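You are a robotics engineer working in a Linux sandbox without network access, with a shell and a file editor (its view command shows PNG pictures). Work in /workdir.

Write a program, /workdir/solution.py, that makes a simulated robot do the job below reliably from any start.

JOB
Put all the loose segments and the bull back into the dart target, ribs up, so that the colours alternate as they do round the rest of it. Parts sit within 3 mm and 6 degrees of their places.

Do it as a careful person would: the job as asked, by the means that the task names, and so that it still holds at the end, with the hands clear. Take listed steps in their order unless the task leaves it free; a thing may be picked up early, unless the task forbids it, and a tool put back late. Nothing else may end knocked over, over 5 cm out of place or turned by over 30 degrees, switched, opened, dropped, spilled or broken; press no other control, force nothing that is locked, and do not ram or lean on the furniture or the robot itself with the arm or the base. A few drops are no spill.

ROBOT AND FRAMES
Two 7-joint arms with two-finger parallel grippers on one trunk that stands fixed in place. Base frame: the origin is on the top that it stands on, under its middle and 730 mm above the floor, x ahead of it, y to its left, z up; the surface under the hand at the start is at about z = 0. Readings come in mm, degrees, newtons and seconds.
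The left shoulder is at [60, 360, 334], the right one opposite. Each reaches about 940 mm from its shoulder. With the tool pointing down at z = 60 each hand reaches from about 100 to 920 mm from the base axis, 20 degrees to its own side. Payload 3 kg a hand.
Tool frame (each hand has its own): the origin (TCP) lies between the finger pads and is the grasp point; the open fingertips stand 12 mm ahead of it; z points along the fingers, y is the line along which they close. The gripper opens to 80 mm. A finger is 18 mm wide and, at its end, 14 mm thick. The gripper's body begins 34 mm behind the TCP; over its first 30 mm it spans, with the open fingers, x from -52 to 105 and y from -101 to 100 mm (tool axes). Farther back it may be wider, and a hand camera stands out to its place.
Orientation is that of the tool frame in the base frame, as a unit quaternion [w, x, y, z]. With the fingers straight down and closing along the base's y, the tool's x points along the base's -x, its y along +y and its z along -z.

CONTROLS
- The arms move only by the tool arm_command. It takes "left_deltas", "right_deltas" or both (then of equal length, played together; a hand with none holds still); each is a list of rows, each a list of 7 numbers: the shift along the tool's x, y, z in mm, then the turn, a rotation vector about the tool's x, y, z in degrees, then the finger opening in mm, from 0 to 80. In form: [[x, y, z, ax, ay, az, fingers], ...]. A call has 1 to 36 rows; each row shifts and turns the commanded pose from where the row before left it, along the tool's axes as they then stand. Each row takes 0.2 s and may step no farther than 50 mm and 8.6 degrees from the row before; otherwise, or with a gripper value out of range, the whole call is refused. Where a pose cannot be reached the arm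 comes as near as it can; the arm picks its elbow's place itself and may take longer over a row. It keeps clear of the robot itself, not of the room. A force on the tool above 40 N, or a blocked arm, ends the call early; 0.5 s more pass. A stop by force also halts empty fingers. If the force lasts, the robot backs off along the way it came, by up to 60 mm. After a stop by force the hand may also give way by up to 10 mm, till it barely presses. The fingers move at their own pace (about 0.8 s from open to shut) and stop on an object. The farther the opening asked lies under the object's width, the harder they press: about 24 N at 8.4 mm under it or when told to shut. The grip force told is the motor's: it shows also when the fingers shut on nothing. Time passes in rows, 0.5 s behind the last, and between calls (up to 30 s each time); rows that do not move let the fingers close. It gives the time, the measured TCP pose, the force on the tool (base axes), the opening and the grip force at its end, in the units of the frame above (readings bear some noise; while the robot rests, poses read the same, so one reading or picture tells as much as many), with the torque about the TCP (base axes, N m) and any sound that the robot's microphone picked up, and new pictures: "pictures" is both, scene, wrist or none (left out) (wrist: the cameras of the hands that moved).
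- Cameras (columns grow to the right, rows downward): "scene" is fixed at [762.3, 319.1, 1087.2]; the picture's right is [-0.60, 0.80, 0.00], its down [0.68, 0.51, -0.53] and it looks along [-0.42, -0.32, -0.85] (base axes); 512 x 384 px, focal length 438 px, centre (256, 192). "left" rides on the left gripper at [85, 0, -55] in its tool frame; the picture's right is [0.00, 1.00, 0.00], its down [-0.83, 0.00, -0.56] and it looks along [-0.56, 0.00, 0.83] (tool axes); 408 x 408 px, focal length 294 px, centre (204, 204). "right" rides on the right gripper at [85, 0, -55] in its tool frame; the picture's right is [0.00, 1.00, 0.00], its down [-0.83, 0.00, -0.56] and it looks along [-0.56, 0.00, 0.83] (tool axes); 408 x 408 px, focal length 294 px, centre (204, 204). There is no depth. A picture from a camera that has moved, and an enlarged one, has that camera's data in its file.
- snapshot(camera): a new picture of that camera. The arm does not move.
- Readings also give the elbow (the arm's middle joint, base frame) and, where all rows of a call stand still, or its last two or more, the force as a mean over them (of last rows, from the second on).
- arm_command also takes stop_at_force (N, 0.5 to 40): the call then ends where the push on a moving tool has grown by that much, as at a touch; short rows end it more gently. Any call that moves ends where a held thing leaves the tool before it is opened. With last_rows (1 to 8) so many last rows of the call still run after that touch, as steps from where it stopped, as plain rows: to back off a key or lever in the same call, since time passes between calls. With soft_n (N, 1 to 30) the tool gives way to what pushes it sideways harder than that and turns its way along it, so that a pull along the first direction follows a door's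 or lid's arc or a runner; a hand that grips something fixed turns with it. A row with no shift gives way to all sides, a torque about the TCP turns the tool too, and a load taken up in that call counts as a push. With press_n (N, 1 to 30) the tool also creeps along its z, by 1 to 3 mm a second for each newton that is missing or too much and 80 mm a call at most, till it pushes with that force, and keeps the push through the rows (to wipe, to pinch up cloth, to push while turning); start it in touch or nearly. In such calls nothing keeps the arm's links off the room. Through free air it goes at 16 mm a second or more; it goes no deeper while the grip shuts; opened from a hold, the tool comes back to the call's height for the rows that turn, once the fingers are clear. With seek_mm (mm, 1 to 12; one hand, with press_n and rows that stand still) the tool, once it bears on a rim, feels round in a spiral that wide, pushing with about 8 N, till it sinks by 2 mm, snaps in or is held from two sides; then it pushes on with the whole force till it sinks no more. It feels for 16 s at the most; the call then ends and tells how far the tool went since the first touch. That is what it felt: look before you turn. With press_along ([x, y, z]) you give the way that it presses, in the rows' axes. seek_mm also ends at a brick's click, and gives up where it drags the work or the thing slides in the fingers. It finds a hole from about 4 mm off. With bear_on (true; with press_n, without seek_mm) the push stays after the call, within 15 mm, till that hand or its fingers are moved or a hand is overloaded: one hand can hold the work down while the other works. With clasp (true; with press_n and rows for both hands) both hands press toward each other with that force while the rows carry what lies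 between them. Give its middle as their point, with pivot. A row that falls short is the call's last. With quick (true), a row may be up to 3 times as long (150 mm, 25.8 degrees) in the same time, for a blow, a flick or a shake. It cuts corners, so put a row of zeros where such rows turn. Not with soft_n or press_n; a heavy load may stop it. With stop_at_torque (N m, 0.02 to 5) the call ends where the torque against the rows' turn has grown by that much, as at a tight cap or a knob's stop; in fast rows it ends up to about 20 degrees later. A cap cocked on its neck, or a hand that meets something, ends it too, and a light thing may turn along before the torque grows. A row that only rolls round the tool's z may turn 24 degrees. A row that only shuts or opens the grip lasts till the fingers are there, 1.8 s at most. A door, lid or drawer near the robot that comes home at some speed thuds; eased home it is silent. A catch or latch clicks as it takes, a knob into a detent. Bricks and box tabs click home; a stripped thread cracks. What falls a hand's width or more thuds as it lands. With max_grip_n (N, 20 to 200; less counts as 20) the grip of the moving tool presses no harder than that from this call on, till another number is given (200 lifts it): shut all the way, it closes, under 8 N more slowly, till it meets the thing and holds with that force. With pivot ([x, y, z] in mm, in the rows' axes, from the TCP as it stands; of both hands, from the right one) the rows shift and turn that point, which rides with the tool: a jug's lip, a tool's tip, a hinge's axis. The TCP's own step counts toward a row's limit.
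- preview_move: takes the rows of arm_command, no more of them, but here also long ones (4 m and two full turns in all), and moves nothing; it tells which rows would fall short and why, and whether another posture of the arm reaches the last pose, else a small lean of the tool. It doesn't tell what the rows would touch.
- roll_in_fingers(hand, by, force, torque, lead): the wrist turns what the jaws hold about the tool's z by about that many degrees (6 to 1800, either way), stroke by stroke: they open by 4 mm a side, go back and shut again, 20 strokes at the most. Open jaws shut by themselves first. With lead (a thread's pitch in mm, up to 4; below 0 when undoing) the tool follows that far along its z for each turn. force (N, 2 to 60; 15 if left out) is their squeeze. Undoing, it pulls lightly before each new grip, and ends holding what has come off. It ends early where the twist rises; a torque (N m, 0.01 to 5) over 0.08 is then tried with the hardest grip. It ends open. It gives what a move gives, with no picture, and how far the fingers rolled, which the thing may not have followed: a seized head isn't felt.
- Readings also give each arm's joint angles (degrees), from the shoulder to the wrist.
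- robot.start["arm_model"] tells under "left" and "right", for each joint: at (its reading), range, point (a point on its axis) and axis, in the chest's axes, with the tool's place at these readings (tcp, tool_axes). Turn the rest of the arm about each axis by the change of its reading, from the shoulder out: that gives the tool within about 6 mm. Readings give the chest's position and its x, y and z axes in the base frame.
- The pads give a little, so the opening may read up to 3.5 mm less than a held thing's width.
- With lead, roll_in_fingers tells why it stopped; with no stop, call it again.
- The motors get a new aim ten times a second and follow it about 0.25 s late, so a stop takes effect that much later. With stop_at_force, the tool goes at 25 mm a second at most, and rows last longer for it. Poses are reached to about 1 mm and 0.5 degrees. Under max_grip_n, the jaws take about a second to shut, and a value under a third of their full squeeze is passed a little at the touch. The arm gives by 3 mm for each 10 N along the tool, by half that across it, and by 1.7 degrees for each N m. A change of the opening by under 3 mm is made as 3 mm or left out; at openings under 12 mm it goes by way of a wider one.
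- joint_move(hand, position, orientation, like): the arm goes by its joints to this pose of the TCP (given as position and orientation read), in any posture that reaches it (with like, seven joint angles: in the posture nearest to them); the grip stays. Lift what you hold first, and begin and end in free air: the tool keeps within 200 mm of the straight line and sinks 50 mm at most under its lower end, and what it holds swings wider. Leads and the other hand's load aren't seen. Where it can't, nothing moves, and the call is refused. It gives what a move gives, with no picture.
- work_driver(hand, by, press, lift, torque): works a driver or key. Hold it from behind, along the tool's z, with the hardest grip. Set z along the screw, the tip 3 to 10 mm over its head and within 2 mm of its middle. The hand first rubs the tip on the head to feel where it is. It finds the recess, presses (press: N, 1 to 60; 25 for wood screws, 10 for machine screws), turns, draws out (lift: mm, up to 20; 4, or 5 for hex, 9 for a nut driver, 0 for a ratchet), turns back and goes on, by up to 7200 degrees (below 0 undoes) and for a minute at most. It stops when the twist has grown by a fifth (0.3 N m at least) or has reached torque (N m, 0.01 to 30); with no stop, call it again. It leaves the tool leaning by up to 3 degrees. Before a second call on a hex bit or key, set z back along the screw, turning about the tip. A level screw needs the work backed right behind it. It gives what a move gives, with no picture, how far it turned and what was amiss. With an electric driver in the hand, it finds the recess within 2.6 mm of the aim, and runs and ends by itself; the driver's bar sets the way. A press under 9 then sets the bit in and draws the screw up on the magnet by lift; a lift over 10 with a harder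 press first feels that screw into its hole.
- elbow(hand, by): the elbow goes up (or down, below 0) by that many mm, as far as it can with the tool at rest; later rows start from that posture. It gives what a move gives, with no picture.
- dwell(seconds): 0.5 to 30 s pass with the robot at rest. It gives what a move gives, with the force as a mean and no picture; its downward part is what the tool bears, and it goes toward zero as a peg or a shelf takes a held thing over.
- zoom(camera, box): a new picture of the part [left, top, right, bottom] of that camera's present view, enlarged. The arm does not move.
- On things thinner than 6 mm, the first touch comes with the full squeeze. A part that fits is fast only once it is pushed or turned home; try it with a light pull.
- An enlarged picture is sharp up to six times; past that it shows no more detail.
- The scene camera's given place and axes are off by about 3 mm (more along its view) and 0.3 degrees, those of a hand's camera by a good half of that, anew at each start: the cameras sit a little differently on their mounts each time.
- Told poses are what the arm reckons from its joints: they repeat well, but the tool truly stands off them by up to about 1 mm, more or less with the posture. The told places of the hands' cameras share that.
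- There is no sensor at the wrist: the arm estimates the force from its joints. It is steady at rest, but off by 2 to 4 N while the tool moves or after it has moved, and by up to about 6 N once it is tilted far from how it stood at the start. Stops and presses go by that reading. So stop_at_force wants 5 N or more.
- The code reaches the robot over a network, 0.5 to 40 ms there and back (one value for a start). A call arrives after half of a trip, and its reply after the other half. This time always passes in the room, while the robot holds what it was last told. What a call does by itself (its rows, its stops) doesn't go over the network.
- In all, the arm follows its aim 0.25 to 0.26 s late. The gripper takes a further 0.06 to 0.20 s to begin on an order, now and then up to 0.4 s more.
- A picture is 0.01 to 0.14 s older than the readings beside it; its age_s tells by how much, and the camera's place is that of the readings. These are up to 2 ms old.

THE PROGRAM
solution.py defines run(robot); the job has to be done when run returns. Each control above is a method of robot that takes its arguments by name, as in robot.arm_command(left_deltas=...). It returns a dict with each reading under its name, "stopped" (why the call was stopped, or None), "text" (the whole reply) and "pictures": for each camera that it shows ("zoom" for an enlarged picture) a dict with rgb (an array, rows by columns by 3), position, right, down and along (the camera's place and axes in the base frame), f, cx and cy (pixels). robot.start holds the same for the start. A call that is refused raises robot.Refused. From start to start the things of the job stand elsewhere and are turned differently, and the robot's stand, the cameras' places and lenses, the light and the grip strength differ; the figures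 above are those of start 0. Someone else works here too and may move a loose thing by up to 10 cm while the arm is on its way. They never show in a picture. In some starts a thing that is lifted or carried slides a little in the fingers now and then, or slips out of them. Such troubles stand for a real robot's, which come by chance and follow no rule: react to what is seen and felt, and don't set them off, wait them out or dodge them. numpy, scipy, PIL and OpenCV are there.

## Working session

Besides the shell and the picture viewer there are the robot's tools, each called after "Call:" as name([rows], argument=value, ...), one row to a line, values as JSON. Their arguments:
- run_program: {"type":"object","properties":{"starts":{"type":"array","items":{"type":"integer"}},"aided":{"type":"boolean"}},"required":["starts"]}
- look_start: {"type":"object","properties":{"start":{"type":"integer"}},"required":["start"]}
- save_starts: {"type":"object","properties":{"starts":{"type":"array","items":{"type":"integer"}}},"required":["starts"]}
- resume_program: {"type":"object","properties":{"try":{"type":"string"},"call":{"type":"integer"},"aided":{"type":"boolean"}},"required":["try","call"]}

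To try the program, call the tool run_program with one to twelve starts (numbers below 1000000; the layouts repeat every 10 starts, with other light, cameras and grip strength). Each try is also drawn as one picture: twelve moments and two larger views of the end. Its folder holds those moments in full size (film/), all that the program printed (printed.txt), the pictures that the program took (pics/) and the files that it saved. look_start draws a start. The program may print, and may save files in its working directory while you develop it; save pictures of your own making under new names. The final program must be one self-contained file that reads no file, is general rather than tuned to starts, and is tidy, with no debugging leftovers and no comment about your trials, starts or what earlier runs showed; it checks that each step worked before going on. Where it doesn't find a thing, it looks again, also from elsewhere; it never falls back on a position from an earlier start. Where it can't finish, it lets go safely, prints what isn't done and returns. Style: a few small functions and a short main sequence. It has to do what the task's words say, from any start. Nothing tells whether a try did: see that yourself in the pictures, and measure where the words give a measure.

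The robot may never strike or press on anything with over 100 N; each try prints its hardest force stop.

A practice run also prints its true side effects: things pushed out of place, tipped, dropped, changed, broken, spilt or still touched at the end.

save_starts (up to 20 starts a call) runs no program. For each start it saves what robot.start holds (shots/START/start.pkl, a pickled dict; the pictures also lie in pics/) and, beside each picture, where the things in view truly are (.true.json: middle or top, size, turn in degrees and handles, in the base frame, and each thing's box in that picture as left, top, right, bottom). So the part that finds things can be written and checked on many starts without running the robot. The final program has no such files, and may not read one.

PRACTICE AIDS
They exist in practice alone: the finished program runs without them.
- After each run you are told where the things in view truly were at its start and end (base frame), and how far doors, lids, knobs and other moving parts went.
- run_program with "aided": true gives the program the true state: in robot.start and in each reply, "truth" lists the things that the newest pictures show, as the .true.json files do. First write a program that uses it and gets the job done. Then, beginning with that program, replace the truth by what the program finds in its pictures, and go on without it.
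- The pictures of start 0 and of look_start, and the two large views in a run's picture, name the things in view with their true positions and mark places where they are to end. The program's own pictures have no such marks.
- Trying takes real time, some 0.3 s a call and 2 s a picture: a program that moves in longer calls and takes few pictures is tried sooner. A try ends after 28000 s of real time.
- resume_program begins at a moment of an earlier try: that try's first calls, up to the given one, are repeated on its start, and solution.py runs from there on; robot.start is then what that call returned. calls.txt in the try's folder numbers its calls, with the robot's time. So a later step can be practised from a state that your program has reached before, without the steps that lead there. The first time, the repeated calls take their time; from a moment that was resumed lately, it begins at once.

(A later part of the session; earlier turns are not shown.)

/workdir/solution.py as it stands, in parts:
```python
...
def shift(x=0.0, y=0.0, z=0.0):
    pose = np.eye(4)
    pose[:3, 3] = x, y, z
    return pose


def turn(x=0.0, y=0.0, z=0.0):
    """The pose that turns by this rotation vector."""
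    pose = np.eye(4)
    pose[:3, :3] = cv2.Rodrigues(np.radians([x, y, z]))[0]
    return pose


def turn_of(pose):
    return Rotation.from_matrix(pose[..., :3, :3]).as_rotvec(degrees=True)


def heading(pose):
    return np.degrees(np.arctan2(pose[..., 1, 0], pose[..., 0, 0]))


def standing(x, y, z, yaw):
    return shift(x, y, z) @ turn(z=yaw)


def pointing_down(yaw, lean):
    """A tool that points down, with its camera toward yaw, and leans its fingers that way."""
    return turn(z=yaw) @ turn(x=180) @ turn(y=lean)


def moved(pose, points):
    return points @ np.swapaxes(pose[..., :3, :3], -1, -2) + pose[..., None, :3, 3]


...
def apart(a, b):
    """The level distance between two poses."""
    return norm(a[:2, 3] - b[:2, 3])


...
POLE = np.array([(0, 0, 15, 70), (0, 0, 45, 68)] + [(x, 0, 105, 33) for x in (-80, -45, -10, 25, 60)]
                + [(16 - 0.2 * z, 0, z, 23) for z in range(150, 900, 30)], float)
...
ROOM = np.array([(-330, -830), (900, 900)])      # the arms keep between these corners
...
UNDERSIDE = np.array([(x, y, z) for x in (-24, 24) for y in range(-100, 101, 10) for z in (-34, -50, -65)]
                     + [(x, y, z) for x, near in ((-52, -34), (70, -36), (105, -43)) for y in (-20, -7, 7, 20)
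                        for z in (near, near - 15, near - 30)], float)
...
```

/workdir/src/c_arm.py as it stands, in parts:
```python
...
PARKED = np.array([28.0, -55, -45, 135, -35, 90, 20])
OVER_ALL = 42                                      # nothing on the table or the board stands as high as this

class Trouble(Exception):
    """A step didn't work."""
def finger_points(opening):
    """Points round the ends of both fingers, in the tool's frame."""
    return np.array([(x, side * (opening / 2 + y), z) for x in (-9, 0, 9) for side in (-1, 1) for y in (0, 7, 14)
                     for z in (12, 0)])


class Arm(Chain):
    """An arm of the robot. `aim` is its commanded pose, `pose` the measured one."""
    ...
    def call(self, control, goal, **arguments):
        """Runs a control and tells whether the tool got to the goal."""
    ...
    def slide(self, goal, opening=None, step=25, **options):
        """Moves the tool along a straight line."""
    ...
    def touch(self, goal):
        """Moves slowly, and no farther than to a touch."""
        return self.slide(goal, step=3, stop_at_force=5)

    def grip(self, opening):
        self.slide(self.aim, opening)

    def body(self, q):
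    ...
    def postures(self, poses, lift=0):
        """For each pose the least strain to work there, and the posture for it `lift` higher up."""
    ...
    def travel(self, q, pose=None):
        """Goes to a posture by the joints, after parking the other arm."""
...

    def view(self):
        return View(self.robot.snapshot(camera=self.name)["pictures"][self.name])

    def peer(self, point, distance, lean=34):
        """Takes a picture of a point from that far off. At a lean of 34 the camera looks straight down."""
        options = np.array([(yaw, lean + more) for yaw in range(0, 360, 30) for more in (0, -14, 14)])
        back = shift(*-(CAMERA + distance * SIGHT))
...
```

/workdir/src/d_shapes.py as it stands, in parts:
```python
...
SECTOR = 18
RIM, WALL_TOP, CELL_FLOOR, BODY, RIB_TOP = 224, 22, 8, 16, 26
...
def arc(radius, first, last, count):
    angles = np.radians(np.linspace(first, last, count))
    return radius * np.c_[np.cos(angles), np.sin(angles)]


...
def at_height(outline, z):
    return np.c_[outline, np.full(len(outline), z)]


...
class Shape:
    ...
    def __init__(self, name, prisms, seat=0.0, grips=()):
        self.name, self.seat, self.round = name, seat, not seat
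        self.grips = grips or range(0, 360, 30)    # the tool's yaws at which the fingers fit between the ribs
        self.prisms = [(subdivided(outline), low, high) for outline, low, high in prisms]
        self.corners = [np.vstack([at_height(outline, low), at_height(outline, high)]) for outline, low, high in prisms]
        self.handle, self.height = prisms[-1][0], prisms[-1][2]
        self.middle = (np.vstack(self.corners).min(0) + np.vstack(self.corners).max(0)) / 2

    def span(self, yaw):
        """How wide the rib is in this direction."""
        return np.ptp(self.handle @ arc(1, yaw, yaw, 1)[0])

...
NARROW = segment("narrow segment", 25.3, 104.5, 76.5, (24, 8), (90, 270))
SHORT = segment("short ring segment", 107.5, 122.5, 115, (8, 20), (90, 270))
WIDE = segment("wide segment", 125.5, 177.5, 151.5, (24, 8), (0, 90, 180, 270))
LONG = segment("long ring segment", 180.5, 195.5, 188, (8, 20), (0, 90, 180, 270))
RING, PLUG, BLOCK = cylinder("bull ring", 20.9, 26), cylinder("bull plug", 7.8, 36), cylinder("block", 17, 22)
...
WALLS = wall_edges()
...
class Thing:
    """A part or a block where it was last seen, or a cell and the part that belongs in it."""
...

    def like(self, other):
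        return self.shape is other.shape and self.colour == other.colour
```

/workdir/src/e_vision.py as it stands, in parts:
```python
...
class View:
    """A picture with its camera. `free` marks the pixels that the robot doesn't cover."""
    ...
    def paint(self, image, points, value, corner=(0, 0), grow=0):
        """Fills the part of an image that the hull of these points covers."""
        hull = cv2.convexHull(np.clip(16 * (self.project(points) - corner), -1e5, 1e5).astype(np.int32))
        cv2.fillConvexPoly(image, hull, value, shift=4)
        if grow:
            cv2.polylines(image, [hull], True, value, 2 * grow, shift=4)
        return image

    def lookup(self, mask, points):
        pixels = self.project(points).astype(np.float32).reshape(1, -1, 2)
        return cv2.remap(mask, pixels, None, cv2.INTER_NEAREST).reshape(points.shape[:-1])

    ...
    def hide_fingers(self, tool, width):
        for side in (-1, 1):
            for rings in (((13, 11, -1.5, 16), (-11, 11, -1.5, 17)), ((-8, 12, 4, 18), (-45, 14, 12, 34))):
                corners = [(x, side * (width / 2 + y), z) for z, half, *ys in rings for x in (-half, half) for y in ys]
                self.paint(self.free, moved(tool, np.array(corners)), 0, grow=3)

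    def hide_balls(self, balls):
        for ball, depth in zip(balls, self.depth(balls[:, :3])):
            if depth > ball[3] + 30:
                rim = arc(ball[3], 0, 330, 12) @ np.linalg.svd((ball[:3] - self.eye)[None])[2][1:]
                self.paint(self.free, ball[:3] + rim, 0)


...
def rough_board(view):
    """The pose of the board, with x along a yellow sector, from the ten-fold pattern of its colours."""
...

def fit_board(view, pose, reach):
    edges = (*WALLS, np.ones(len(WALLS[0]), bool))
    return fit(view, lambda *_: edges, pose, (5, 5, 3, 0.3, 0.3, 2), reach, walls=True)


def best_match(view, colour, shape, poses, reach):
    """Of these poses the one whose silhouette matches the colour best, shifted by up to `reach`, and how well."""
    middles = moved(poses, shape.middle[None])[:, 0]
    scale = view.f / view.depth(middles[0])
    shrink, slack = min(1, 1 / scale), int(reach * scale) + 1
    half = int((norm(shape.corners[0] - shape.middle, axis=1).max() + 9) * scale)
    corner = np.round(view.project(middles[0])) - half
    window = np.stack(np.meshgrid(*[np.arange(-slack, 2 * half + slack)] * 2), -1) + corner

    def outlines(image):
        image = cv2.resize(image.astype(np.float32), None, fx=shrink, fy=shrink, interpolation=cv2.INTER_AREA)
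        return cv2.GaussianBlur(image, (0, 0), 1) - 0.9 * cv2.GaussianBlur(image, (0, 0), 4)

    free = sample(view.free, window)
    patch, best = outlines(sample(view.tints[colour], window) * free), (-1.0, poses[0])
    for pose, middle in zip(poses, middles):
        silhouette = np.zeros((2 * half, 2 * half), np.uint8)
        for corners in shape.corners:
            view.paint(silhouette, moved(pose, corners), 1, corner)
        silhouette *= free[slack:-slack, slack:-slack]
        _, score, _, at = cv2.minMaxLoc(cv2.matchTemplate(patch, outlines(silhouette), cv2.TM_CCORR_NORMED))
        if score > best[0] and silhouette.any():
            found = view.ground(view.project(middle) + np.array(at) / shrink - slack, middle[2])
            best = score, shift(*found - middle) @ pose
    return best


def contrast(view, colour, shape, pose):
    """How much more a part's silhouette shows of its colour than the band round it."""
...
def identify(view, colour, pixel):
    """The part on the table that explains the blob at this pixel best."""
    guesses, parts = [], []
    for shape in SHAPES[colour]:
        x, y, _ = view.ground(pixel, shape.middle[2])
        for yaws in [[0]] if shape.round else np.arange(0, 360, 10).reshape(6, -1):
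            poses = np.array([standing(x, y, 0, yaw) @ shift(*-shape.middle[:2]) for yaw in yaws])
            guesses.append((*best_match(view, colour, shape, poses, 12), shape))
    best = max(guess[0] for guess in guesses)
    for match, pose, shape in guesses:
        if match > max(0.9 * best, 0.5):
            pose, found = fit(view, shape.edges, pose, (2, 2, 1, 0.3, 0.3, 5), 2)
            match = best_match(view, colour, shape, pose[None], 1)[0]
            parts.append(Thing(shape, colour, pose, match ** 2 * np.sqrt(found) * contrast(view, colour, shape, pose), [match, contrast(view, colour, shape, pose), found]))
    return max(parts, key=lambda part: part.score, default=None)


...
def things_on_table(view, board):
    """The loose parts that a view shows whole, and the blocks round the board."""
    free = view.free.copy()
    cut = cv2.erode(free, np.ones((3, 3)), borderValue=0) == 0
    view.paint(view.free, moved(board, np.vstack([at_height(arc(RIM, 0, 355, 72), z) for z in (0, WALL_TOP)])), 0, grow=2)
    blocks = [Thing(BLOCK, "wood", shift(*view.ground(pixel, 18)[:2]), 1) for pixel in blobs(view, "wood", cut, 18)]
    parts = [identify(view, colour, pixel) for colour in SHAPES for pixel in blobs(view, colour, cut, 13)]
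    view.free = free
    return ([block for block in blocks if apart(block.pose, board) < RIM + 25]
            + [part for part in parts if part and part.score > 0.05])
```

View /workdir/pics/a.png

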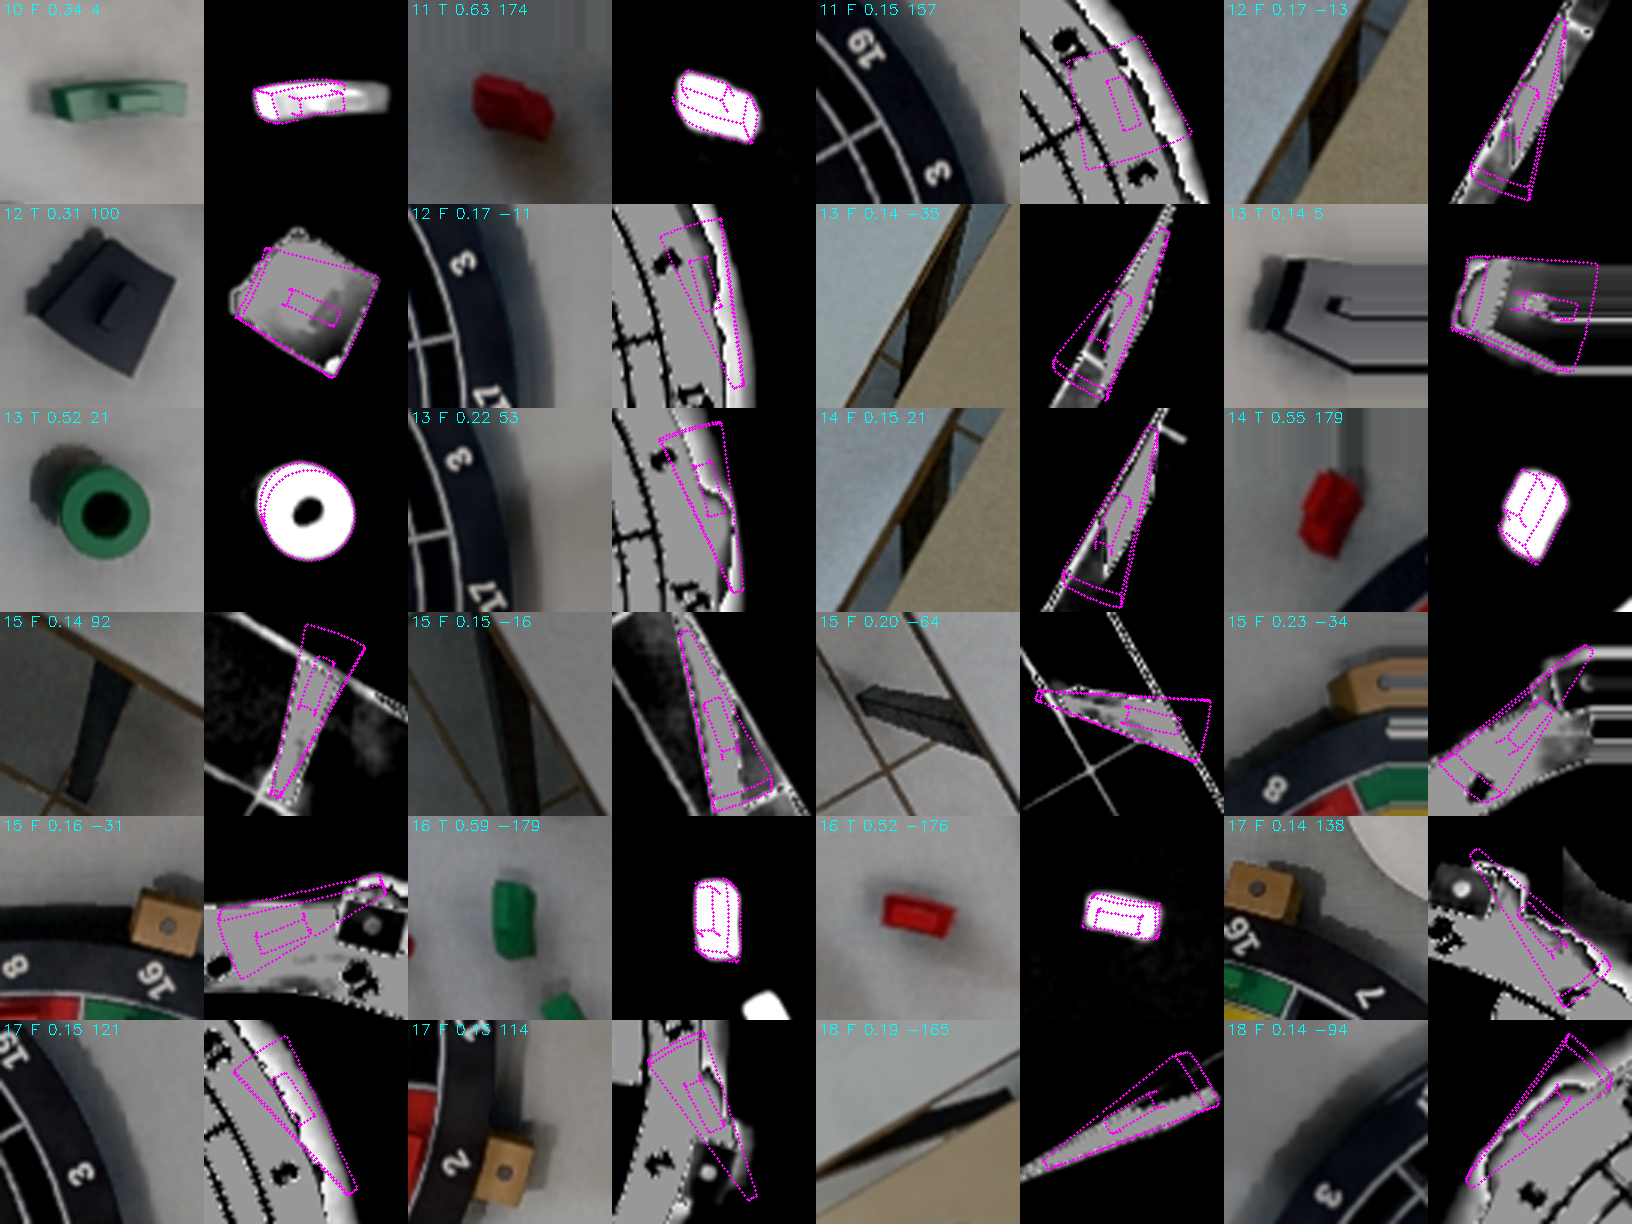

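```bash
cd /workdir; python - <<'E'
import pickle
P=pickle.load(open('runs/009_start0/p.pkl','rb'))
print(list(P)[:12]); v=P['wide_held']; print(type(v)); 
print({k:(x if k!='rgb' else x.shape) for k,x in v.items()} if isinstance(v,dict) else [ (type(x), list(x) if isinstance(x,dict) else x) for x in v])
E
ls runs/009_start0; grep -v '^$' runs/009_start0/printed.txt | cut -c1-220 | head -30
```

```text
['wide_look', 'wide_open', 'wide_held', 'wide_heldz', 'wide_hover', 'wide_hoverz', 'wide_hoverz2', 'wide_in', 'wide_done', 'narrow_look', 'narrow_open', 'narrow_held']
<class 'dict'>
{'position': array([ 579.2, -503.7,  118.4]), 'right': array([-0.6681, -0.744 ,  0.0023]), 'down': array([-0.6149,  0.5539,  0.5614]), 'along': array([-0.4189,  0.3737, -0.8276]), 'f': 293.8, 'cx': 204.0, 'cy': 204.0, 'age_s': 0.037, 'rgb': (408, 408, 3)}
calls.txt
film
film.png
p.pkl
pics
printed.txt
solution.py
jm [-0.02  0.07 -0.2 ] [  -3.9     1.6    -6.82  144.14    0.34   34.28 -149.  ] None
wide grip 7.4 24.6 [1.1, 0.6, 0.1]
jm [-0.11  0.32  0.1 ] [ 48.87 -23.34   0.45 170.95   0.33  32.39  76.  ] None
[45.1, 3.3, 3.6, 170.3, -1.7, 6.2, 77.0]
wide (0, 0) told [-0.02 -0.15] [-0.19 -1.58] bottom 8.0 [0.2, -0.6, 0.3] 7.4 t 6.6 stopped in row 3 (right hand): it sank and bears again, or is held from two sides; the commanded pose is now the measured one stopped in 
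wide (1, 0) told [ 1.5  -0.27] [-0.65 -0.46] bottom 7.8 [1.4, 0.1, -0.9] 7.4 t 7.8 stopped in row 3 (right hand): it sank and bears again, or is held from two sides; the commanded pose is now the measured one stopped in 
wide (-1, 0) told [-1.09 -0.47] [ 0.56 -0.19] bottom 8.0 [1.8, -0.4, 1.6] 7.4 t 16.5 stopped in row 3 (right hand): it sank and bears again, or is held from two sides; the commanded pose is now the measured one stopped i
wide (0, 1) told [-0.21  0.88] [-0.11 -0.64] bottom 7.6 [1.8, -0.3, 0.5] 7.4 t 4.6 stopped in row 3 (right hand): it sank and bears again, or is held from two sides; the commanded pose is now the measured one stopped in 
wide (0, -1.5) told [ 0.03 -1.35] [-0.42 -1.13] bottom 7.6 [0.4, -1.2, 0.9] 7.4 t 9.2 stopped in row 3 (right hand): it sank and bears again, or is held from two sides; the commanded pose is now the measured one stopped 
wide (1.5, 1.5) told [1.4  1.25] [ 0.17 -1.4 ] bottom 7.6 [1.4, -0.9, -0.1] 7.4 t 5.2 stopped in row 3 (right hand): it sank and bears again, or is held from two sides; the commanded pose is now the measured one stopped 
wide (-1.5, -2) told [-1.67 -1.77] [ 0.3  -1.22] bottom 7.3 [0.8, -0.6, 0.8] 7.4 t 4.8 stopped in row 3 (right hand): it sank and bears again, or is held from two sides; the commanded pose is now the measured one stopped
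wide (2.5, -1) told [ 2.57 -0.62] [ 0.11 -0.41] bottom 7.4 [0.6, -0.8, -0.2] 7.4 t 5.0 stopped in row 3 (right hand): it sank and bears again, or is held from two sides; the commanded pose is now the measured one stopped
wide (-2.5, 1) told [-2.    1.09] [-0.38 -0.78] bottom 7.4 [0.8, -0.6, 0.1] 7.4 t 8.1 stopped in row 3 (right hand): it sank and bears again, or is held from two sides; the commanded pose is now the measured one stopped 
[ 0.59  1.52 36.5 ]
jm [-0.48 -0.47  0.1 ] [-38.37 -10.61   0.54 158.85   0.19  31.77 -64.  ] None
narrow grip 7.4 24.0 [1.0, -1.4, 0.7]
jm [-0.54  0.27  0.1 ] [ 57.65 -28.08 -34.27 171.   -26.9   35.86  40.  ] None
[67.7, 3.8, -31.9, 170.8, 17.1, 6.4, 10.0]
narrow (0, 0) told [-0.08 -0.16] [-0.75 -0.56] bottom 8.0 [-3.1, 4.6, 4.1] 7.4 t 18.9 None chest axes: [[1.0, 0.0, 0.0], [0.0, 1.0, 0.0], [0.0, 0.0, 1.0]]
narrow (1, 0) told [-0.16  1.27] [ 0.78 -1.1 ] bottom 7.9 [0.2, 0.0, 2.6] 7.4 t 8.0 stopped in row 3 (right hand): it sank and bears again, or is held from two sides; the commanded pose is now the measured one stopped in
narrow (-1, 0) told [-1.62  0.39] [-0.02 -0.37] bottom 7.8 [1.1, -0.8, -0.4] 7.4 t 4.8 stopped in row 3 (right hand): it sank and bears again, or is held from two sides; the commanded pose is now the measured one stopped
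narrow (0, 1) told [0.15 1.33] [ 0.73 -1.4 ] bottom 7.5 [1.5, 0.5, 1.6] 7.4 t 10.3 stopped in row 3 (right hand): it sank and bears again, or is held from two sides; the commanded pose is now the measured one stopped in 
narrow (0, -1.5) told [-0.68 -1.38] [-0.79 -0.75] bottom 7.5 [-6.8, 2.2, 4.2] 7.4 t 18.9 None chest axes: [[1.0, 0.0, 0.0], [0.0, 1.0, 0.0], [0.0, 0.0, 1.0]]
narrow (1.5, 1.5) told [0.01 2.97] [ 1.02 -0.84] bottom 7.2 [1.5, -0.3, 0.5] 7.4 t 11.5 stopped in row 3 (right hand): it sank and bears again, or is held from two sides; the commanded pose is now the measured one stoppe
narrow (-1.5, -2) told [-1.2  -2.11] [ 0.58 -0.46] bottom 7.3 [1.2, 0.5, 0.3] 7.4 t 10.4 stopped in row 3 (right hand): it sank and bears again, or is held from two sides; the commanded pose is now the measured one stopp
narrow (2.5, -1) told [ 2.04 -0.8 ] [-0.13 -1.06] bottom 7.4 [0.9, 0.8, -0.1] 7.4 t 5.5 stopped in row 3 (right hand): it sank and bears again, or is held from two sides; the commanded pose is now the measured one stoppe
narrow (-2.5, 1) told [-2.28  1.31] [-0.18 -0.75] bottom 7.2 [1.1, 0.4, -0.9] 7.4 t 11.6 stopped in row 3 (right hand): it sank and bears again, or is held from two sides; the commanded pose is now the measured one stopp
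[-1.04  1.47 36.4 ]
jm [-0.25 -0.43  0.2 ] [-30.13  11.53   0.92 130.22  -0.29  38.27 -92.  ] None
short grip 7.4 24.3 [1.4, 0.1, 0.3]
```

```bash
cd /workdir; python - <<'E'
s=open('src/e_vision.py').read()
a=s.index('def fit_board('); b=s.index('def best_match(')
s=s[:a]+'''def fit_board(view, pose, reach):
    """Fits the walls' edges, but for those on the camera's side, which the parts in front of them cover."""
    rays = moved(inv(pose), view.eye[None]) - WALLS[0]
    bare = np.cross(rays, WALLS[1])[:, 2] < 0.3 * rays[:, 2]
    edges = WALLS[0][bare], WALLS[1][bare], bare[bare]
    return fit(view, lambda *_: edges, pose, (5, 5, 3, 0.5, 0.5, 2), reach, walls=True)


'''+s[b:]
s=s.replace('''            parts.append(Thing(shape, colour, pose, match ** 2 * np.sqrt(found) * contrast(view, colour, shape, pose), [match, contrast(view, colour, shape, pose), found]))
''','''            score = match ** 2 * np.sqrt(found) * contrast(view, colour, shape, pose)
            parts.append(Thing(shape, colour, standing(*pose[:2, 3], 0, heading(pose)), score))
''')
s=s.replace('''            + [part for part in parts if part and part.score > 0.05])
''','''            + [part for part in parts if part and part.score > 0.25 and apart(part.pose, board) > RIM + 3])


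def empty_cells(view, board):
    """The cells that lack their part. A black one is taken to be empty along with the coloured ones of its sector."""
    def empty(cell):
        return view.lookup(view.tints[cell.colour], moved(cell.pose, cell.shape.corners[0] * [0.8, 0.8, 0] + [0, 0, BODY])).mean() < 0.3

    floor = board @ shift(z=CELL_FLOOR)
    cells = [cell for cell in (Thing(RING, "green", floor), Thing(PLUG, "red", floor)) if empty(cell)]
    for number in range(360 // SECTOR):
        colours = ("black", "red") if number % 2 else ("yellow", "green")
        sector = [Thing(shape, colour, floor @ turn(z=number * SECTOR) @ shift(shape.seat))
                  for shape, colour in zip((NARROW, SHORT, WIDE, LONG), 2 * colours)]
        if empty(sector[1]):
            cells += [cell for cell in sector if cell.colour == "black" or empty(cell)]
    return cells
''')
open('src/e_vision.py','w').write(s)

s=open('src/d_shapes.py').read()
s=s.replace("range(0, 360, 30)    # the tool's","range(0, 360, 45)    # the tool's")
s=s.replace('''    def like(self, other):''','''    @property
    def middle(self):
        return moved(self.pose, self.shape.middle[None])[0]

    def like(self, other):''')
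open('src/d_shapes.py','w').write(s)

s=open('src/c_arm.py').read()
s=s.replace("OVER_ALL = 42 ","OVER_ALL = 46 ")
s=s.replace("for z in (12, 0)])","for z in (12, 0, -12, -24)])")
s=s.replace('''    def view(self):
        return View(self.robot.snapshot(camera=self.name)["pictures"][self.name])
''','''    def view(self):
        view = View(self.robot.snapshot(camera=self.name)["pictures"][self.name])
        view.hide_fingers(self.pose, self.width)
        view.hide_balls(np.vstack([self.foot, self.other.foot, POLE]))
        return view
''')
s=s.replace('''    def grip(self, opening):
        self.slide(self.aim, opening)
''','''    def seek(self):
        """Presses downward and feels round till what the fingers hold sinks."""
        self.call("arm_command", self.aim, **{self.name + "_deltas": [[0] * 6 + [self.opening]] * 3}, press_n=6,
                  seek_mm=4, press_along=(-self.pose[2, :3]).tolist())
        self.aim = self.pose

    def grip(self, opening):
        self.slide(self.aim, opening)
''')
open('src/c_arm.py','w').write(s)
E
cat > src/f_plan.py <<'E'
# ---------------------------------------------------------------- planning

LIFT = 48                                          # a part is carried this far over where it stands
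UP = shift(z=LIFT)
LEANS, STEEP_LEANS = (0, 13, 26, -13, -21), (0, 20, 40, 50, 56, -13, -26)


@dataclass
class Grasp:
    """A way to hold a part by its top, with the fingertips just clear of what lies round it."""
    shape: Shape
    yaw: float
    lean: float
    back: float = 0.0                              # how far toward the rib's end, as a share of its length

    def __post_init__(self):
        corner = 9 * np.sign(self.lean)
        back = corner * (1 - abs(self.lean) / 45) + self.back * self.shape.span(self.yaw)
        self.tool = (turn(z=self.yaw) @ shift(-back, 0, self.shape.height - 9) @ pointing_down(0, self.lean)
                     @ shift(corner, 0, -12))
        self.width = self.shape.span(self.yaw + 90)
        self.cost = abs(self.lean) / 13 + 8 * self.back + (0 if self.shape.round else abs((self.yaw + 45) % 90 - 45) / 8)


@dataclass
class Move:
    """A part's way to a cell, or to a spot on the table from which it can be taken to one."""
    cost: float
    arm: Arm
    part: Thing
    grasp: Grasp
    goal: Thing
    postures: tuple                                # over the part and over the goal


class Relief:
    """How high things stand on the table, with some room round them, but for the rib of the part to be taken."""

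    def __init__(self, board, things, part):
        self.heights = np.zeros((ROOM[1] - ROOM[0])[::-1], np.uint8)
        prisms = [(board, arc(RIM, 0, 355, 72), WALL_TOP + 2), (board, arc(LONG.seat + 8, 0, 355, 72), CELL_FLOOR + RIB_TOP)]
        prisms += [(thing.pose, outline, high) for thing in things
                   for outline, _, high in thing.shape.prisms[:-1 if thing is part else None]]
        for pose, outline, high in sorted(prisms, key=lambda prism: prism[2]):
            outline = (moved(pose, at_height(outline, 0))[:, :2] - ROOM[0]).round().astype(np.int32)
            cv2.fillPoly(self.heights, [outline], high)
            cv2.polylines(self.heights, [outline], True, high, 9)

    def room(self, poses, points):
        """For each pose the least height of its points over what stands there."""
        points = moved(poses, points)
        x, y = np.moveaxis((np.clip(points[..., :2], ROOM[0], ROOM[1] - 1) - ROOM[0]).astype(int), -1, 0)
        return (points[..., 2] - self.heights[y, x]).min(-1)

    def admits(self, poses, grasp):
        tools = poses @ grasp.tool
        return (self.room(tools, UNDERSIDE) > 3) & (self.room(tools, finger_points(grasp.width + 12)) > 0.5)


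def reach(arm, things, grasps, relief=None):
    """For each thing and grasp the strain of the arm, and its posture over the thing."""
    poses = np.array([thing.pose for thing in things])
    tools = poses[:, None] @ [grasp.tool for grasp in grasps]
    free = norm(tools[..., :2, 3] - arm.shoulder[:2], axis=-1) < 900
    if relief:
        free &= np.transpose([relief.admits(poses, grasp) for grasp in grasps])
    strain, q = np.full(free.shape, np.inf), np.zeros((*free.shape, 7))
    if free.any():
        strain[free], q[free] = arm.postures(tools[free], LIFT)
    return strain, q


def cheapest(arms, part, grasps, goals, relief, onward=None):
    """The easiest move of a part to one of the goals. `onward` says how hard it is to go on from each, if it's no cell."""
    moves = []
    for arm in arms:
        strain, above = reach(arm, [part], grasps, relief)
        strain = strain[0] + [grasp.cost + 10 * part.failed.count((arm, grasp)) for grasp in grasps]
        usable = [index for index in np.argsort(strain)[:None if onward is None else 8] if np.isfinite(strain[index])]
        if usable and goals:
            more, q = reach(arm, goals, [grasps[index] for index in usable], None if onward is None else relief)
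            total = strain[usable] + more + (0 if onward is None else onward[:, None])
            goal, best = np.unravel_index(total.argmin(), total.shape)
            moves.append(Move(total[goal, best], arm, part, grasps[usable[best]], goals[goal],
                              (above[0, usable[best]], q[goal, best])))
    return min((move for move in moves if np.isfinite(move.cost)), key=lambda move: move.cost, default=None)


def fitting_grasps(shape):
    return [Grasp(shape, yaw, lean) for yaw in shape.grips for lean in LEANS]


def direct_move(arms, part, cells, relief):
    return cheapest(arms, part, fitting_grasps(part.shape), cells, relief)


def relay_move(arms, part, cells, relief, spots):
    """A move, with any grasp, to a spot from which one of the arms can take the part to a cell."""
    shape = part.shape
    spots = [Thing(shape, part.colour, standing(*spot, 0, yaw)) for spot in spots
             for yaw in range(0, 360, 45 if shape.round else 30)]
    onward = np.full(len(spots), np.inf)
    for arm in arms:
        grasps = fitting_grasps(shape)
        last = reach(arm, cells, grasps)[0].min(0) + [grasp.cost for grasp in grasps]
        best = [index for index in np.argsort(last)[:4] if np.isfinite(last[index])]
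        if best and spots:
            onward = np.minimum(onward, (reach(arm, spots, [grasps[index] for index in best], relief)[0] + last[best]).min(1))
    good = np.flatnonzero(np.isfinite(onward))
    grasps = [Grasp(shape, yaw, lean, back) for yaw in range(0, 360, 15) for lean in STEEP_LEANS for back in (0, 0.25)]
    return cheapest(arms, part, grasps, [spots[index] for index in good], relief, onward[good])


E
cat > src/g_job.py <<'E'
# ---------------------------------------------------------------- the job

LOOKOUTS = np.array([(x, side * y, 0) for side in (1, -1) for x, y in ((150, 580), (460, 540), (460, 170), (150, 150))])


class Job:
    """What is known of the board, its empty cells and the things on the table, and the steps that fill the cells."""

    def __init__(self, robot):
        self.robot, self.arms = robot, (Arm(robot, "left"), Arm(robot, "right"))
        self.arms[0].other, self.arms[1].other = self.arms[::-1]
        self.board, self.cells, self.things, self.spots = None, [], [], []
        self.random = np.random.default_rng(0)

    def park(self):
        for arm in sorted(self.arms, key=lambda arm: abs(arm.pose[1, 3])):
            arm.park()

    def peer(self, point, distance, lean=34):
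        """A picture of a point by whichever arm gets there, or None."""
        for arm in self.arms[::1 if point[1] > 0 else -1]:
            try:
                return arm.peer(point, distance, lean)
            except Trouble as trouble:
                print(trouble)

    def find_board(self):
        guess = rough_board(View(self.robot.snapshot(camera="scene")["pictures"]["scene"]))[0]
        for point in [guess[:3, 3], *LOOKOUTS]:
            for _ in range(2):
                view = self.peer(point, 470)
                pose, strength = rough_board(view) if view else (None, 0)
                if strength < 1500:
                    break
                if apart(pose, shift(*point)) < 30:
                    pose, found = fit_board(view, pose, 4)
                    if found > 0.3:
                        self.board = standing(*pose[:2, 3], 0, heading(pose))
                        self.cells = empty_cells(view, pose)
                        for cell in self.cells:
                            cell.pose = self.board @ inv(pose) @ cell.pose
                        return self.observe(view)
                point = pose[:3, 3]
        raise Trouble("the target wasn't found")

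    def observe(self, view):
        """Adds what a view shows on the table to what is known; of two sightings the clearer one counts."""
        for seen in things_on_table(view, self.board) if view else []:
            known = [thing for thing in self.things if thing.colour == seen.colour and norm(thing.middle - seen.middle) < 22]
            if not known:
                self.things.append(seen)
            elif seen.score > known[0].score:
                known[0].shape, known[0].pose, known[0].score = seen.shape, seen.pose, seen.score

    def survey(self, offset=(0, 0, 0), lean=34):
        for point in LOOKOUTS + offset:
            self.observe(self.peer(point, 430, lean))

    def cells_for(self, part):
        turns = range(0, 360, 45) if part.shape.round else [0]
        return [Thing(cell.shape, cell.colour, cell.pose @ turn(z=yaw)) for cell in self.cells if cell.like(part) for yaw in turns]

    def spots_for(self, part):
        """Places where parts stood and nothing else is near now."""
        others = [thing.middle[:2] for thing in self.things if thing is not part]
        return [spot for spot in self.spots + [part.pose[:2, 3]] if norm(spot - self.board[:2, 3]) > RIM + 60
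                and all(norm(spot - other) > 90 for other in others)]

    def next_move(self):
        """Free-standing parts go first, to make room, and the plug last, since it stands out over the rest."""
        feet = np.array([arm.shoulder[:2] for arm in self.arms] + [(0, 0)])
        parts = [thing for thing in self.things if self.cells_for(thing) and len(thing.failed) < 8]
        parts.sort(key=lambda part: (len(part.failed), -norm(feet - part.middle[:2], axis=1).min()))
        for group in ([part for part in parts if part.shape is not PLUG], [part for part in parts if part.shape is PLUG]):
            for relay in (False, True):
                for part in group:
                    facts = self.arms, part, self.cells_for(part), Relief(self.board, self.things, part)
                    move = relay_move(*facts, self.spots_for(part)) if relay else direct_move(*facts)
                    if move:
                        return move
        return None

    def confirm(self, move):
        """Looks at the part from close by, and tells whether it's still as the move has it."""
        part, planned = move.part, move.part.pose
        part.score = 0
        self.observe(move.arm.view())
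        if not part.score:
            self.observe(self.peer(part.middle, 330))
            if not part.score:
                self.things.remove(part)
            return False
        return (part.shape is move.grasp.shape and apart(part.pose, planned) < 8 and norm(turn_of(inv(planned) @ part.pose)) < 10
                and Relief(self.board, self.things, part).admits(part.pose, move.grasp))

    def pick(self, move):
        arm, part, grasp = move.arm, move.part, move.grasp
        arm.travel(move.postures[0], UP @ part.pose @ grasp.tool)
        if not self.confirm(move):
            raise Trouble("the part isn't as it was seen before")
        goal = part.pose @ grasp.tool
        if not arm.slide(UP @ goal, grasp.width + 12):
            raise Trouble("the hand doesn't get over the part")
        arm.touch(goal)
        if norm(arm.pose[:3, 3] - goal[:3, 3]) > 3:
            raise Trouble("the fingers don't get down to the part")
        arm.grip(0)
        if not 4 < arm.width < grasp.width + 4:
            raise Trouble("the fingers don't hold the part")
        arm.load = moved(inv(grasp.tool), np.vstack(part.shape.corners))
        self.things.remove(part)
        if not arm.slide(UP @ goal):
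            raise Trouble("the part wasn't lifted")
        return self.in_hand(arm, arm.view(), part.shape, inv(grasp.tool))

    def in_hand(self, arm, view, shape, held):
        """The pose of the held part in the tool's frame."""
        pose, found = fit(view, shape.edges, arm.pose @ held, (3, 3, 3, 2, 2, 3), 4)
        if arm.width < 4 or found < 0.2:
            raise Trouble("the part isn't seen in the fingers")
        return inv(arm.pose) @ pose

    def insert(self, move, held):
        arm, shape = move.arm, move.part.shape
        for _ in range(3):
            view = arm.view()
            held = self.in_hand(arm, view, shape, held)
            for corners in shape.corners:
                view.paint(view.free, moved(arm.pose @ held, corners), 0, grow=5)
            board, found = fit_board(view, self.board, 6)
            goal = board @ inv(self.board) @ move.goal.pose @ inv(held)
            if found < 0.25 or not arm.slide(shift(z=30) @ goal):
                raise Trouble("the part can't be set over its cell")
            arm.touch(goal)
            if 2 < arm.pose[2, 3] - goal[2, 3] < BODY + 3:
                arm.seek()
            if arm.pose[2, 3] - goal[2, 3] < 2 and arm.width > 4:
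                return
            arm.slide(shift(z=goal[2, 3] + LIFT - arm.pose[2, 3]) @ arm.pose)
        raise Trouble("the part doesn't go into its cell")

    def set_down(self, arm, part, pose, grasp):
        goal = pose @ grasp.tool
        arm.touch(shift(z=-3) @ goal)
        if norm(arm.pose[:3, 3] - goal[:3, 3]) > 6:
            raise Trouble("the part doesn't get down to the table")
        part.pose = pose
        self.things.append(part)
        self.release(arm)

    def release(self, arm):
        arm.load = arm.load[:0]
        arm.grip(min(80, max(arm.width + 7, 14)))
        arm.slide(shift(z=LIFT) @ arm.pose)
        arm.grip(80)

    def seated(self, arm, cell):
        view = arm.view()
        place = fit_board(view, self.board, 6)[0] @ inv(self.board) @ cell.pose
        miss = inv(place) @ fit(view, cell.shape.edges, place, (1, 1, 3, 3, 3, 1), 3)[0]
        return norm(miss[:3, 3]) < 3 and norm(turn_of(miss)) < 6

    def carry_out(self, move):
        arm, part = move.arm, move.part
        origin = part.pose[:2, 3]
        held = self.pick(move)
        arm.travel(move.postures[1], UP @ move.goal.pose @ move.grasp.tool)
        if apart(move.goal.pose, self.board) > RIM:
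            self.set_down(arm, part, move.goal.pose, move.grasp)
        else:
            self.insert(move, held)
            self.release(arm)
            if not self.seated(arm, move.goal):
                print("not seated?")
            self.cells = [cell for cell in self.cells if not (cell.like(part) and apart(cell.pose, move.goal.pose) < 1)]
        self.spots.append(origin)

    def recover(self, move):
        """Takes a part that is still held back to where it stood, and frees the hand."""
        arm = move.arm
        move.part.failed.append((arm, move.grasp))
        if len(arm.load) and arm.width > 4:
            arm.slide(shift(z=max(0, LIFT - moved(arm.pose, arm.load)[:, 2].min())) @ arm.pose)
            arm.travel(move.postures[0], UP @ move.part.pose @ move.grasp.tool)
            self.set_down(arm, move.part, move.part.pose, move.grasp)
        elif arm.opening < 80:
            self.release(arm)

    def fill_cells(self):
        for _ in range(80):
            move = self.next_move()
            if not move:
                return
            try:
                self.carry_out(move)
            except Trouble as trouble:
                print(f"{move.part}: {trouble}")
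                self.recover(move)


def run(robot):
    job = Job(robot)
    try:
        job.park()
        job.find_board()
        for offset, lean in (((0, 0, 0), 34), ((70, 90, 0), 20), ((70, -90, 0), 45)):
            if job.cells:
                job.survey(offset, lean)
                job.fill_cells()
        job.park()
    except Trouble as trouble:
        print(trouble)
    for cell in job.cells:
        print("not done:", cell)
E
cat > dev/debug.py <<'E'


# ======== dev only
import pickle, time
np.set_printoptions(precision=1, suppress=True, linewidth=200)
LOG = []
def _wrap(cls, name, after=None, before=None):
    f = getattr(cls, name)
    def g(self, *a, **k):
        if before: before(self, *a)
        r = f(self, *a, **k)
        if after: after(self, r, *a)
        return r
    setattr(cls, name, g)
def _6(p): return np.r_[p[:3, 3], turn_of(p)]
_note = Arm.note
def note(self, reply):
    _note(self, reply); self.reply = reply
    s = reply.get("stopped")
    if s and not any(w in s for w in ("it sank and bears", "push grew", "a touch")): print("    STOP", round(reply["time"]), s[:150], self.pose[:3, 3], self.width)
    for line in reply.get("text", "").split("\n"):
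        if "sound" in line.lower() or "thud" in line: print("    SOUND", line[:120])
Arm.note = note
_vi = View.__init__
def vi(self, picture):
    _vi(self, picture); self.n = len(LOG); LOG.append(dict(picture=picture, fits=[]))
View.__init__ = vi
_wrap(Arm, "view", lambda a, v: LOG[v.n].update(arm=a.name, tool=a.pose, width=a.width, q=a.q))
_wrap(Job, "find_board", lambda j, r: (print("board", _6(j.board), len(j.cells)), LOG[0].update(board=j.board)))
_wrap(Job, "survey", lambda j, r, *a: print("survey", len([t for t in j.things if t.shape is not BLOCK]), "parts", len([t for t in j.things if t.shape is BLOCK]), "blocks", [str(t) for t in j.things if t.score < .35]))
_wrap(Job, "carry_out", before=lambda j, m: print(f"[{len(LOG)} t{m.arm.reply['time']:.0f}] {m.part} {m.arm.name} y{m.grasp.yaw} l{m.grasp.lean} b{m.grasp.back} c{m.cost:.1f} ->", m.goal.pose[:3, 3], "RELAY" * int(m.goal.pose[2, 3] < 3)))
_fit, _state = fit, {}
def fit(view, edges, pose, spread, reach, walls=False):
    r = _fit(view, edges, pose, spread, reach, walls)
    if walls or spread[0] != 2:
        LOG[view.n]["fits"].append((getattr(edges, "__self__", None) and edges.__self__.name, pose, r[0], r[1]))
        if VERBOSE: print("      fit", view.n, "board" if walls else "part ", _6(inv(pose) @ r[0]), round(r[1], 2))
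    return r
def _touched(a, r, goal): _state["goal"] = goal; VERBOSE and print("      touch", (a.pose - goal)[:3, 3], a.width)
_wrap(Arm, "touch", _touched)
_wrap(Arm, "seek", lambda a, r: VERBOSE and print("      seek", (a.pose - _state["goal"])[:3, 3], turn_of(a.pose @ inv(_state["goal"])), round(a.reply["time"])))
_run = run
def run(robot):
    t = time.time()
    try: _run(robot)
    finally: pickle.dump(LOG, open("log.pkl", "wb")); print("wall", round(time.time() - t), "cpu", round(time.process_time()))
VERBOSE = True
E
cat > build.sh <<'E'
#!/bin/bash
cd /workdir; if [ "$1" = final ]; then cat src/*.py > solution.py; else cat src/*.py dev/debug.py > solution.py; fi; python -c "import ast;ast.parse(open('/workdir/solution.py').read())"; wc -l solution.py
E
chmod +x build.sh; ./build.sh
```

```text
1058 solution.py
```

Call:
run_program(starts=[0])

```text
start 0: the program ran to its end; ended at 928 s after 517 calls; force stops 1, the hardest at 73 N; side effects: none; picture: runs/012_start0/film.png
truly, at the start (base frame, mm): narrow segment middle [393.0, 293.0, 13.0], turned -33.0 degrees; short ring segment middle [527.0, -621.0, 13.0], turned 63.0 degrees; wide segment middle [138.0, 152.0, 13.0], turned 94.0 degrees; long ring segment middle [309.0, 91.0, 13.0], turned 7.0 degrees; narrow segment middle [373.0, -590.0, 13.0], turned 116.0 degrees; short ring segment middle [146.0, -476.0, 13.0], turned 172.0 degrees; wide segment middle [515.0, -446.0, 13.0], turned -132.0 degrees; long ring segment middle [239.0, -439.0, 13.0], turned -22.0 degrees; narrow segment middle [531.0, 67.0, 13.0], turned 116.0 degrees; short ring segment middle [433.0, 195.0, 13.0], turned -78.0 degrees; wide segment middle [320.0, -684.0, 13.0], turned -115.0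 degrees; long ring segment middle [405.0, -503.0, 13.0], turned 34.0 degrees; narrow segment middle [232.0, 299.0, 13.0], turned -44.0 degrees; short ring segment middle [240.0, 117.0, 13.0], turned 70.0 degrees; wide segment middle [191.0, -670.0, 13.0], turned -159.0 degrees; long ring segment middle [516.0, 135.0, 13.0], turned -174.0 degrees
truly, at the end (base frame, mm): narrow segment middle [343.0, -161.0, 21.0], turned 63.0 degrees; short ring segment middle [298.0, -138.0, 21.0], turned 64.0 degrees; wide segment middle [251.0, -214.0, 21.0], turned 99.0 degrees; long ring segment middle [233.0, -105.0, 21.0], turned 61.0 degrees; narrow segment middle [337.0, -180.0, 21.0], turned 81.0 degrees; short ring segment middle [298.0, -242.0, 21.0], turned 116.0 degrees; wide segment middle [251.0, -167.0, 21.0], turned 81.0 degrees; long ring segment middle [233.0, -275.0, 21.0], turned 117.0 degrees; narrow segment middle [336.0, -201.0, 21.0], turned 99.0 degrees; short ring segment middle [287.0, -208.0, 21.0], turned 99.0 degrees; wide segment middle [266.0, -121.0, 21.0], turned 63.0 degrees; long ring segment middle [215.0, -220.0, 21.0], turned 98.0 degrees; narrow segment middle [342.0, -220.0, 21.0], turned 117.0 degrees; short ring segment middle [287.0, -172.0, 21.0], turned 81.0 degrees; wide segment middle [560.0, -400.0, 21.0], turned -82.0 degrees; long ring segment middle [213.0, -160.0, 21.0], turned 81.0 degrees
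hand): the force on the tool changed by as much as was asked; the commanded pose now lies on the row's line, as far along as th [ 213.  -220.3   51.5] 19.2
      touch [ 0.6 -0.9 12.3] 19.2
      seek [-1.6 -1.  -1.3] [-0.2  0.3  0.3] 761
      fit 97 board [-3.3  2.2 -0.5 -0.  -0.1 -0.3] 0.63
      fit 97 part  [-1.5  0.7  3.9 -0.5 -2.3 -0.2] 0.48
not seated?
[98 t738] red bull plug at 387, 216 right y315 l0 b0.0 c0.8 -> [ 402.2 -192.4    8. ] 
      touch [ 0.  -0.2  0.2] 27.2
      fit 99 part  [ 0.3  1.4 -1.   2.   1.5 -0.1] 0.88
      fit 100 part  [-0.9  1.4 -0.7 -2.  -0.9  0.1] 0.78
      fit 100 board [-0.7  1.3 -0.  -0.4 -0.2 -0.2] 0.7
    STOP 785 stopped in row 8 (right hand): the force on the tool changed by as much as was asked; the commanded pose now lies on the row's line, as far along as t [ 399.  -189.7   61. ] 15.0
      touch [ 0.3 -0.2 12.4] 15.0
      seek [ 4.1  0.3 -1.2] [ 0.2 -0.3 -0.1] 792
      fit 101 board [-0.5  1.2  0.2 -0.4 -0.3 -0.2] 0.75
      fit 101 part  [-0.8 -0.3 -2.8 -1.6 -0.9  0. ] 0.55
survey 0 parts 4 blocks []
survey 1 parts 4 blocks ['black wide segment at 560, -401']
[118 t850] black wide segment at 560, -401 right y90 l0 b0 c0.1 -> [518.1 132.5   0. ] RELAY
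black wide segment at 561, -400: the part isn't as it was seen before
[120 t858] black wide segment at 561, -400 right y270 l0 b0 c0.1 -> [518.1 132.5   0. ] RELAY
black wide segment at 561, -400: the part isn't as it was seen before
[122 t868] black wide segment at 561, -400 right y270 l-13 b0 c1.2 -> [518.1 132.5   0. ] RELAY
black wide segment at 561, -400: the part isn't as it was seen before
[124 t879] black wide segment at 561, -400 right y90 l-13 b0 c1.4 -> [518.1 132.5   0. ] RELAY
black wide segment at 561, -400: the part isn't as it was seen before
[126 t888] black wide segment at 561, -400 right y90 l20 b0 c1.8 -> [518.1 132.5   0. ] RELAY
black wide segment at 561, -400: the part isn't as it was seen before
[128 t896] black wide segment at 561, -400 right y105 l0 b0 c1.9 -> [518.1 132.5   0. ] RELAY
black wide segment at 561, -400: the part isn't as it was seen before
[130 t904] black wide segment at 561, -400 right y75 l0 b0 c1.9 -> [518.1 132.5   0. ] RELAY
black wide segment at 561, -400: the part isn't as it was seen before
[132 t915] black wide segment at 561, -400 right y255 l0 b0 c1.9 -> [518.1 132.5   0. ] RELAY
black wide segment at 561, -400: the part isn't as it was seen before
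not done: black wide segment at 268, -262
wall 405 cpu 73
```

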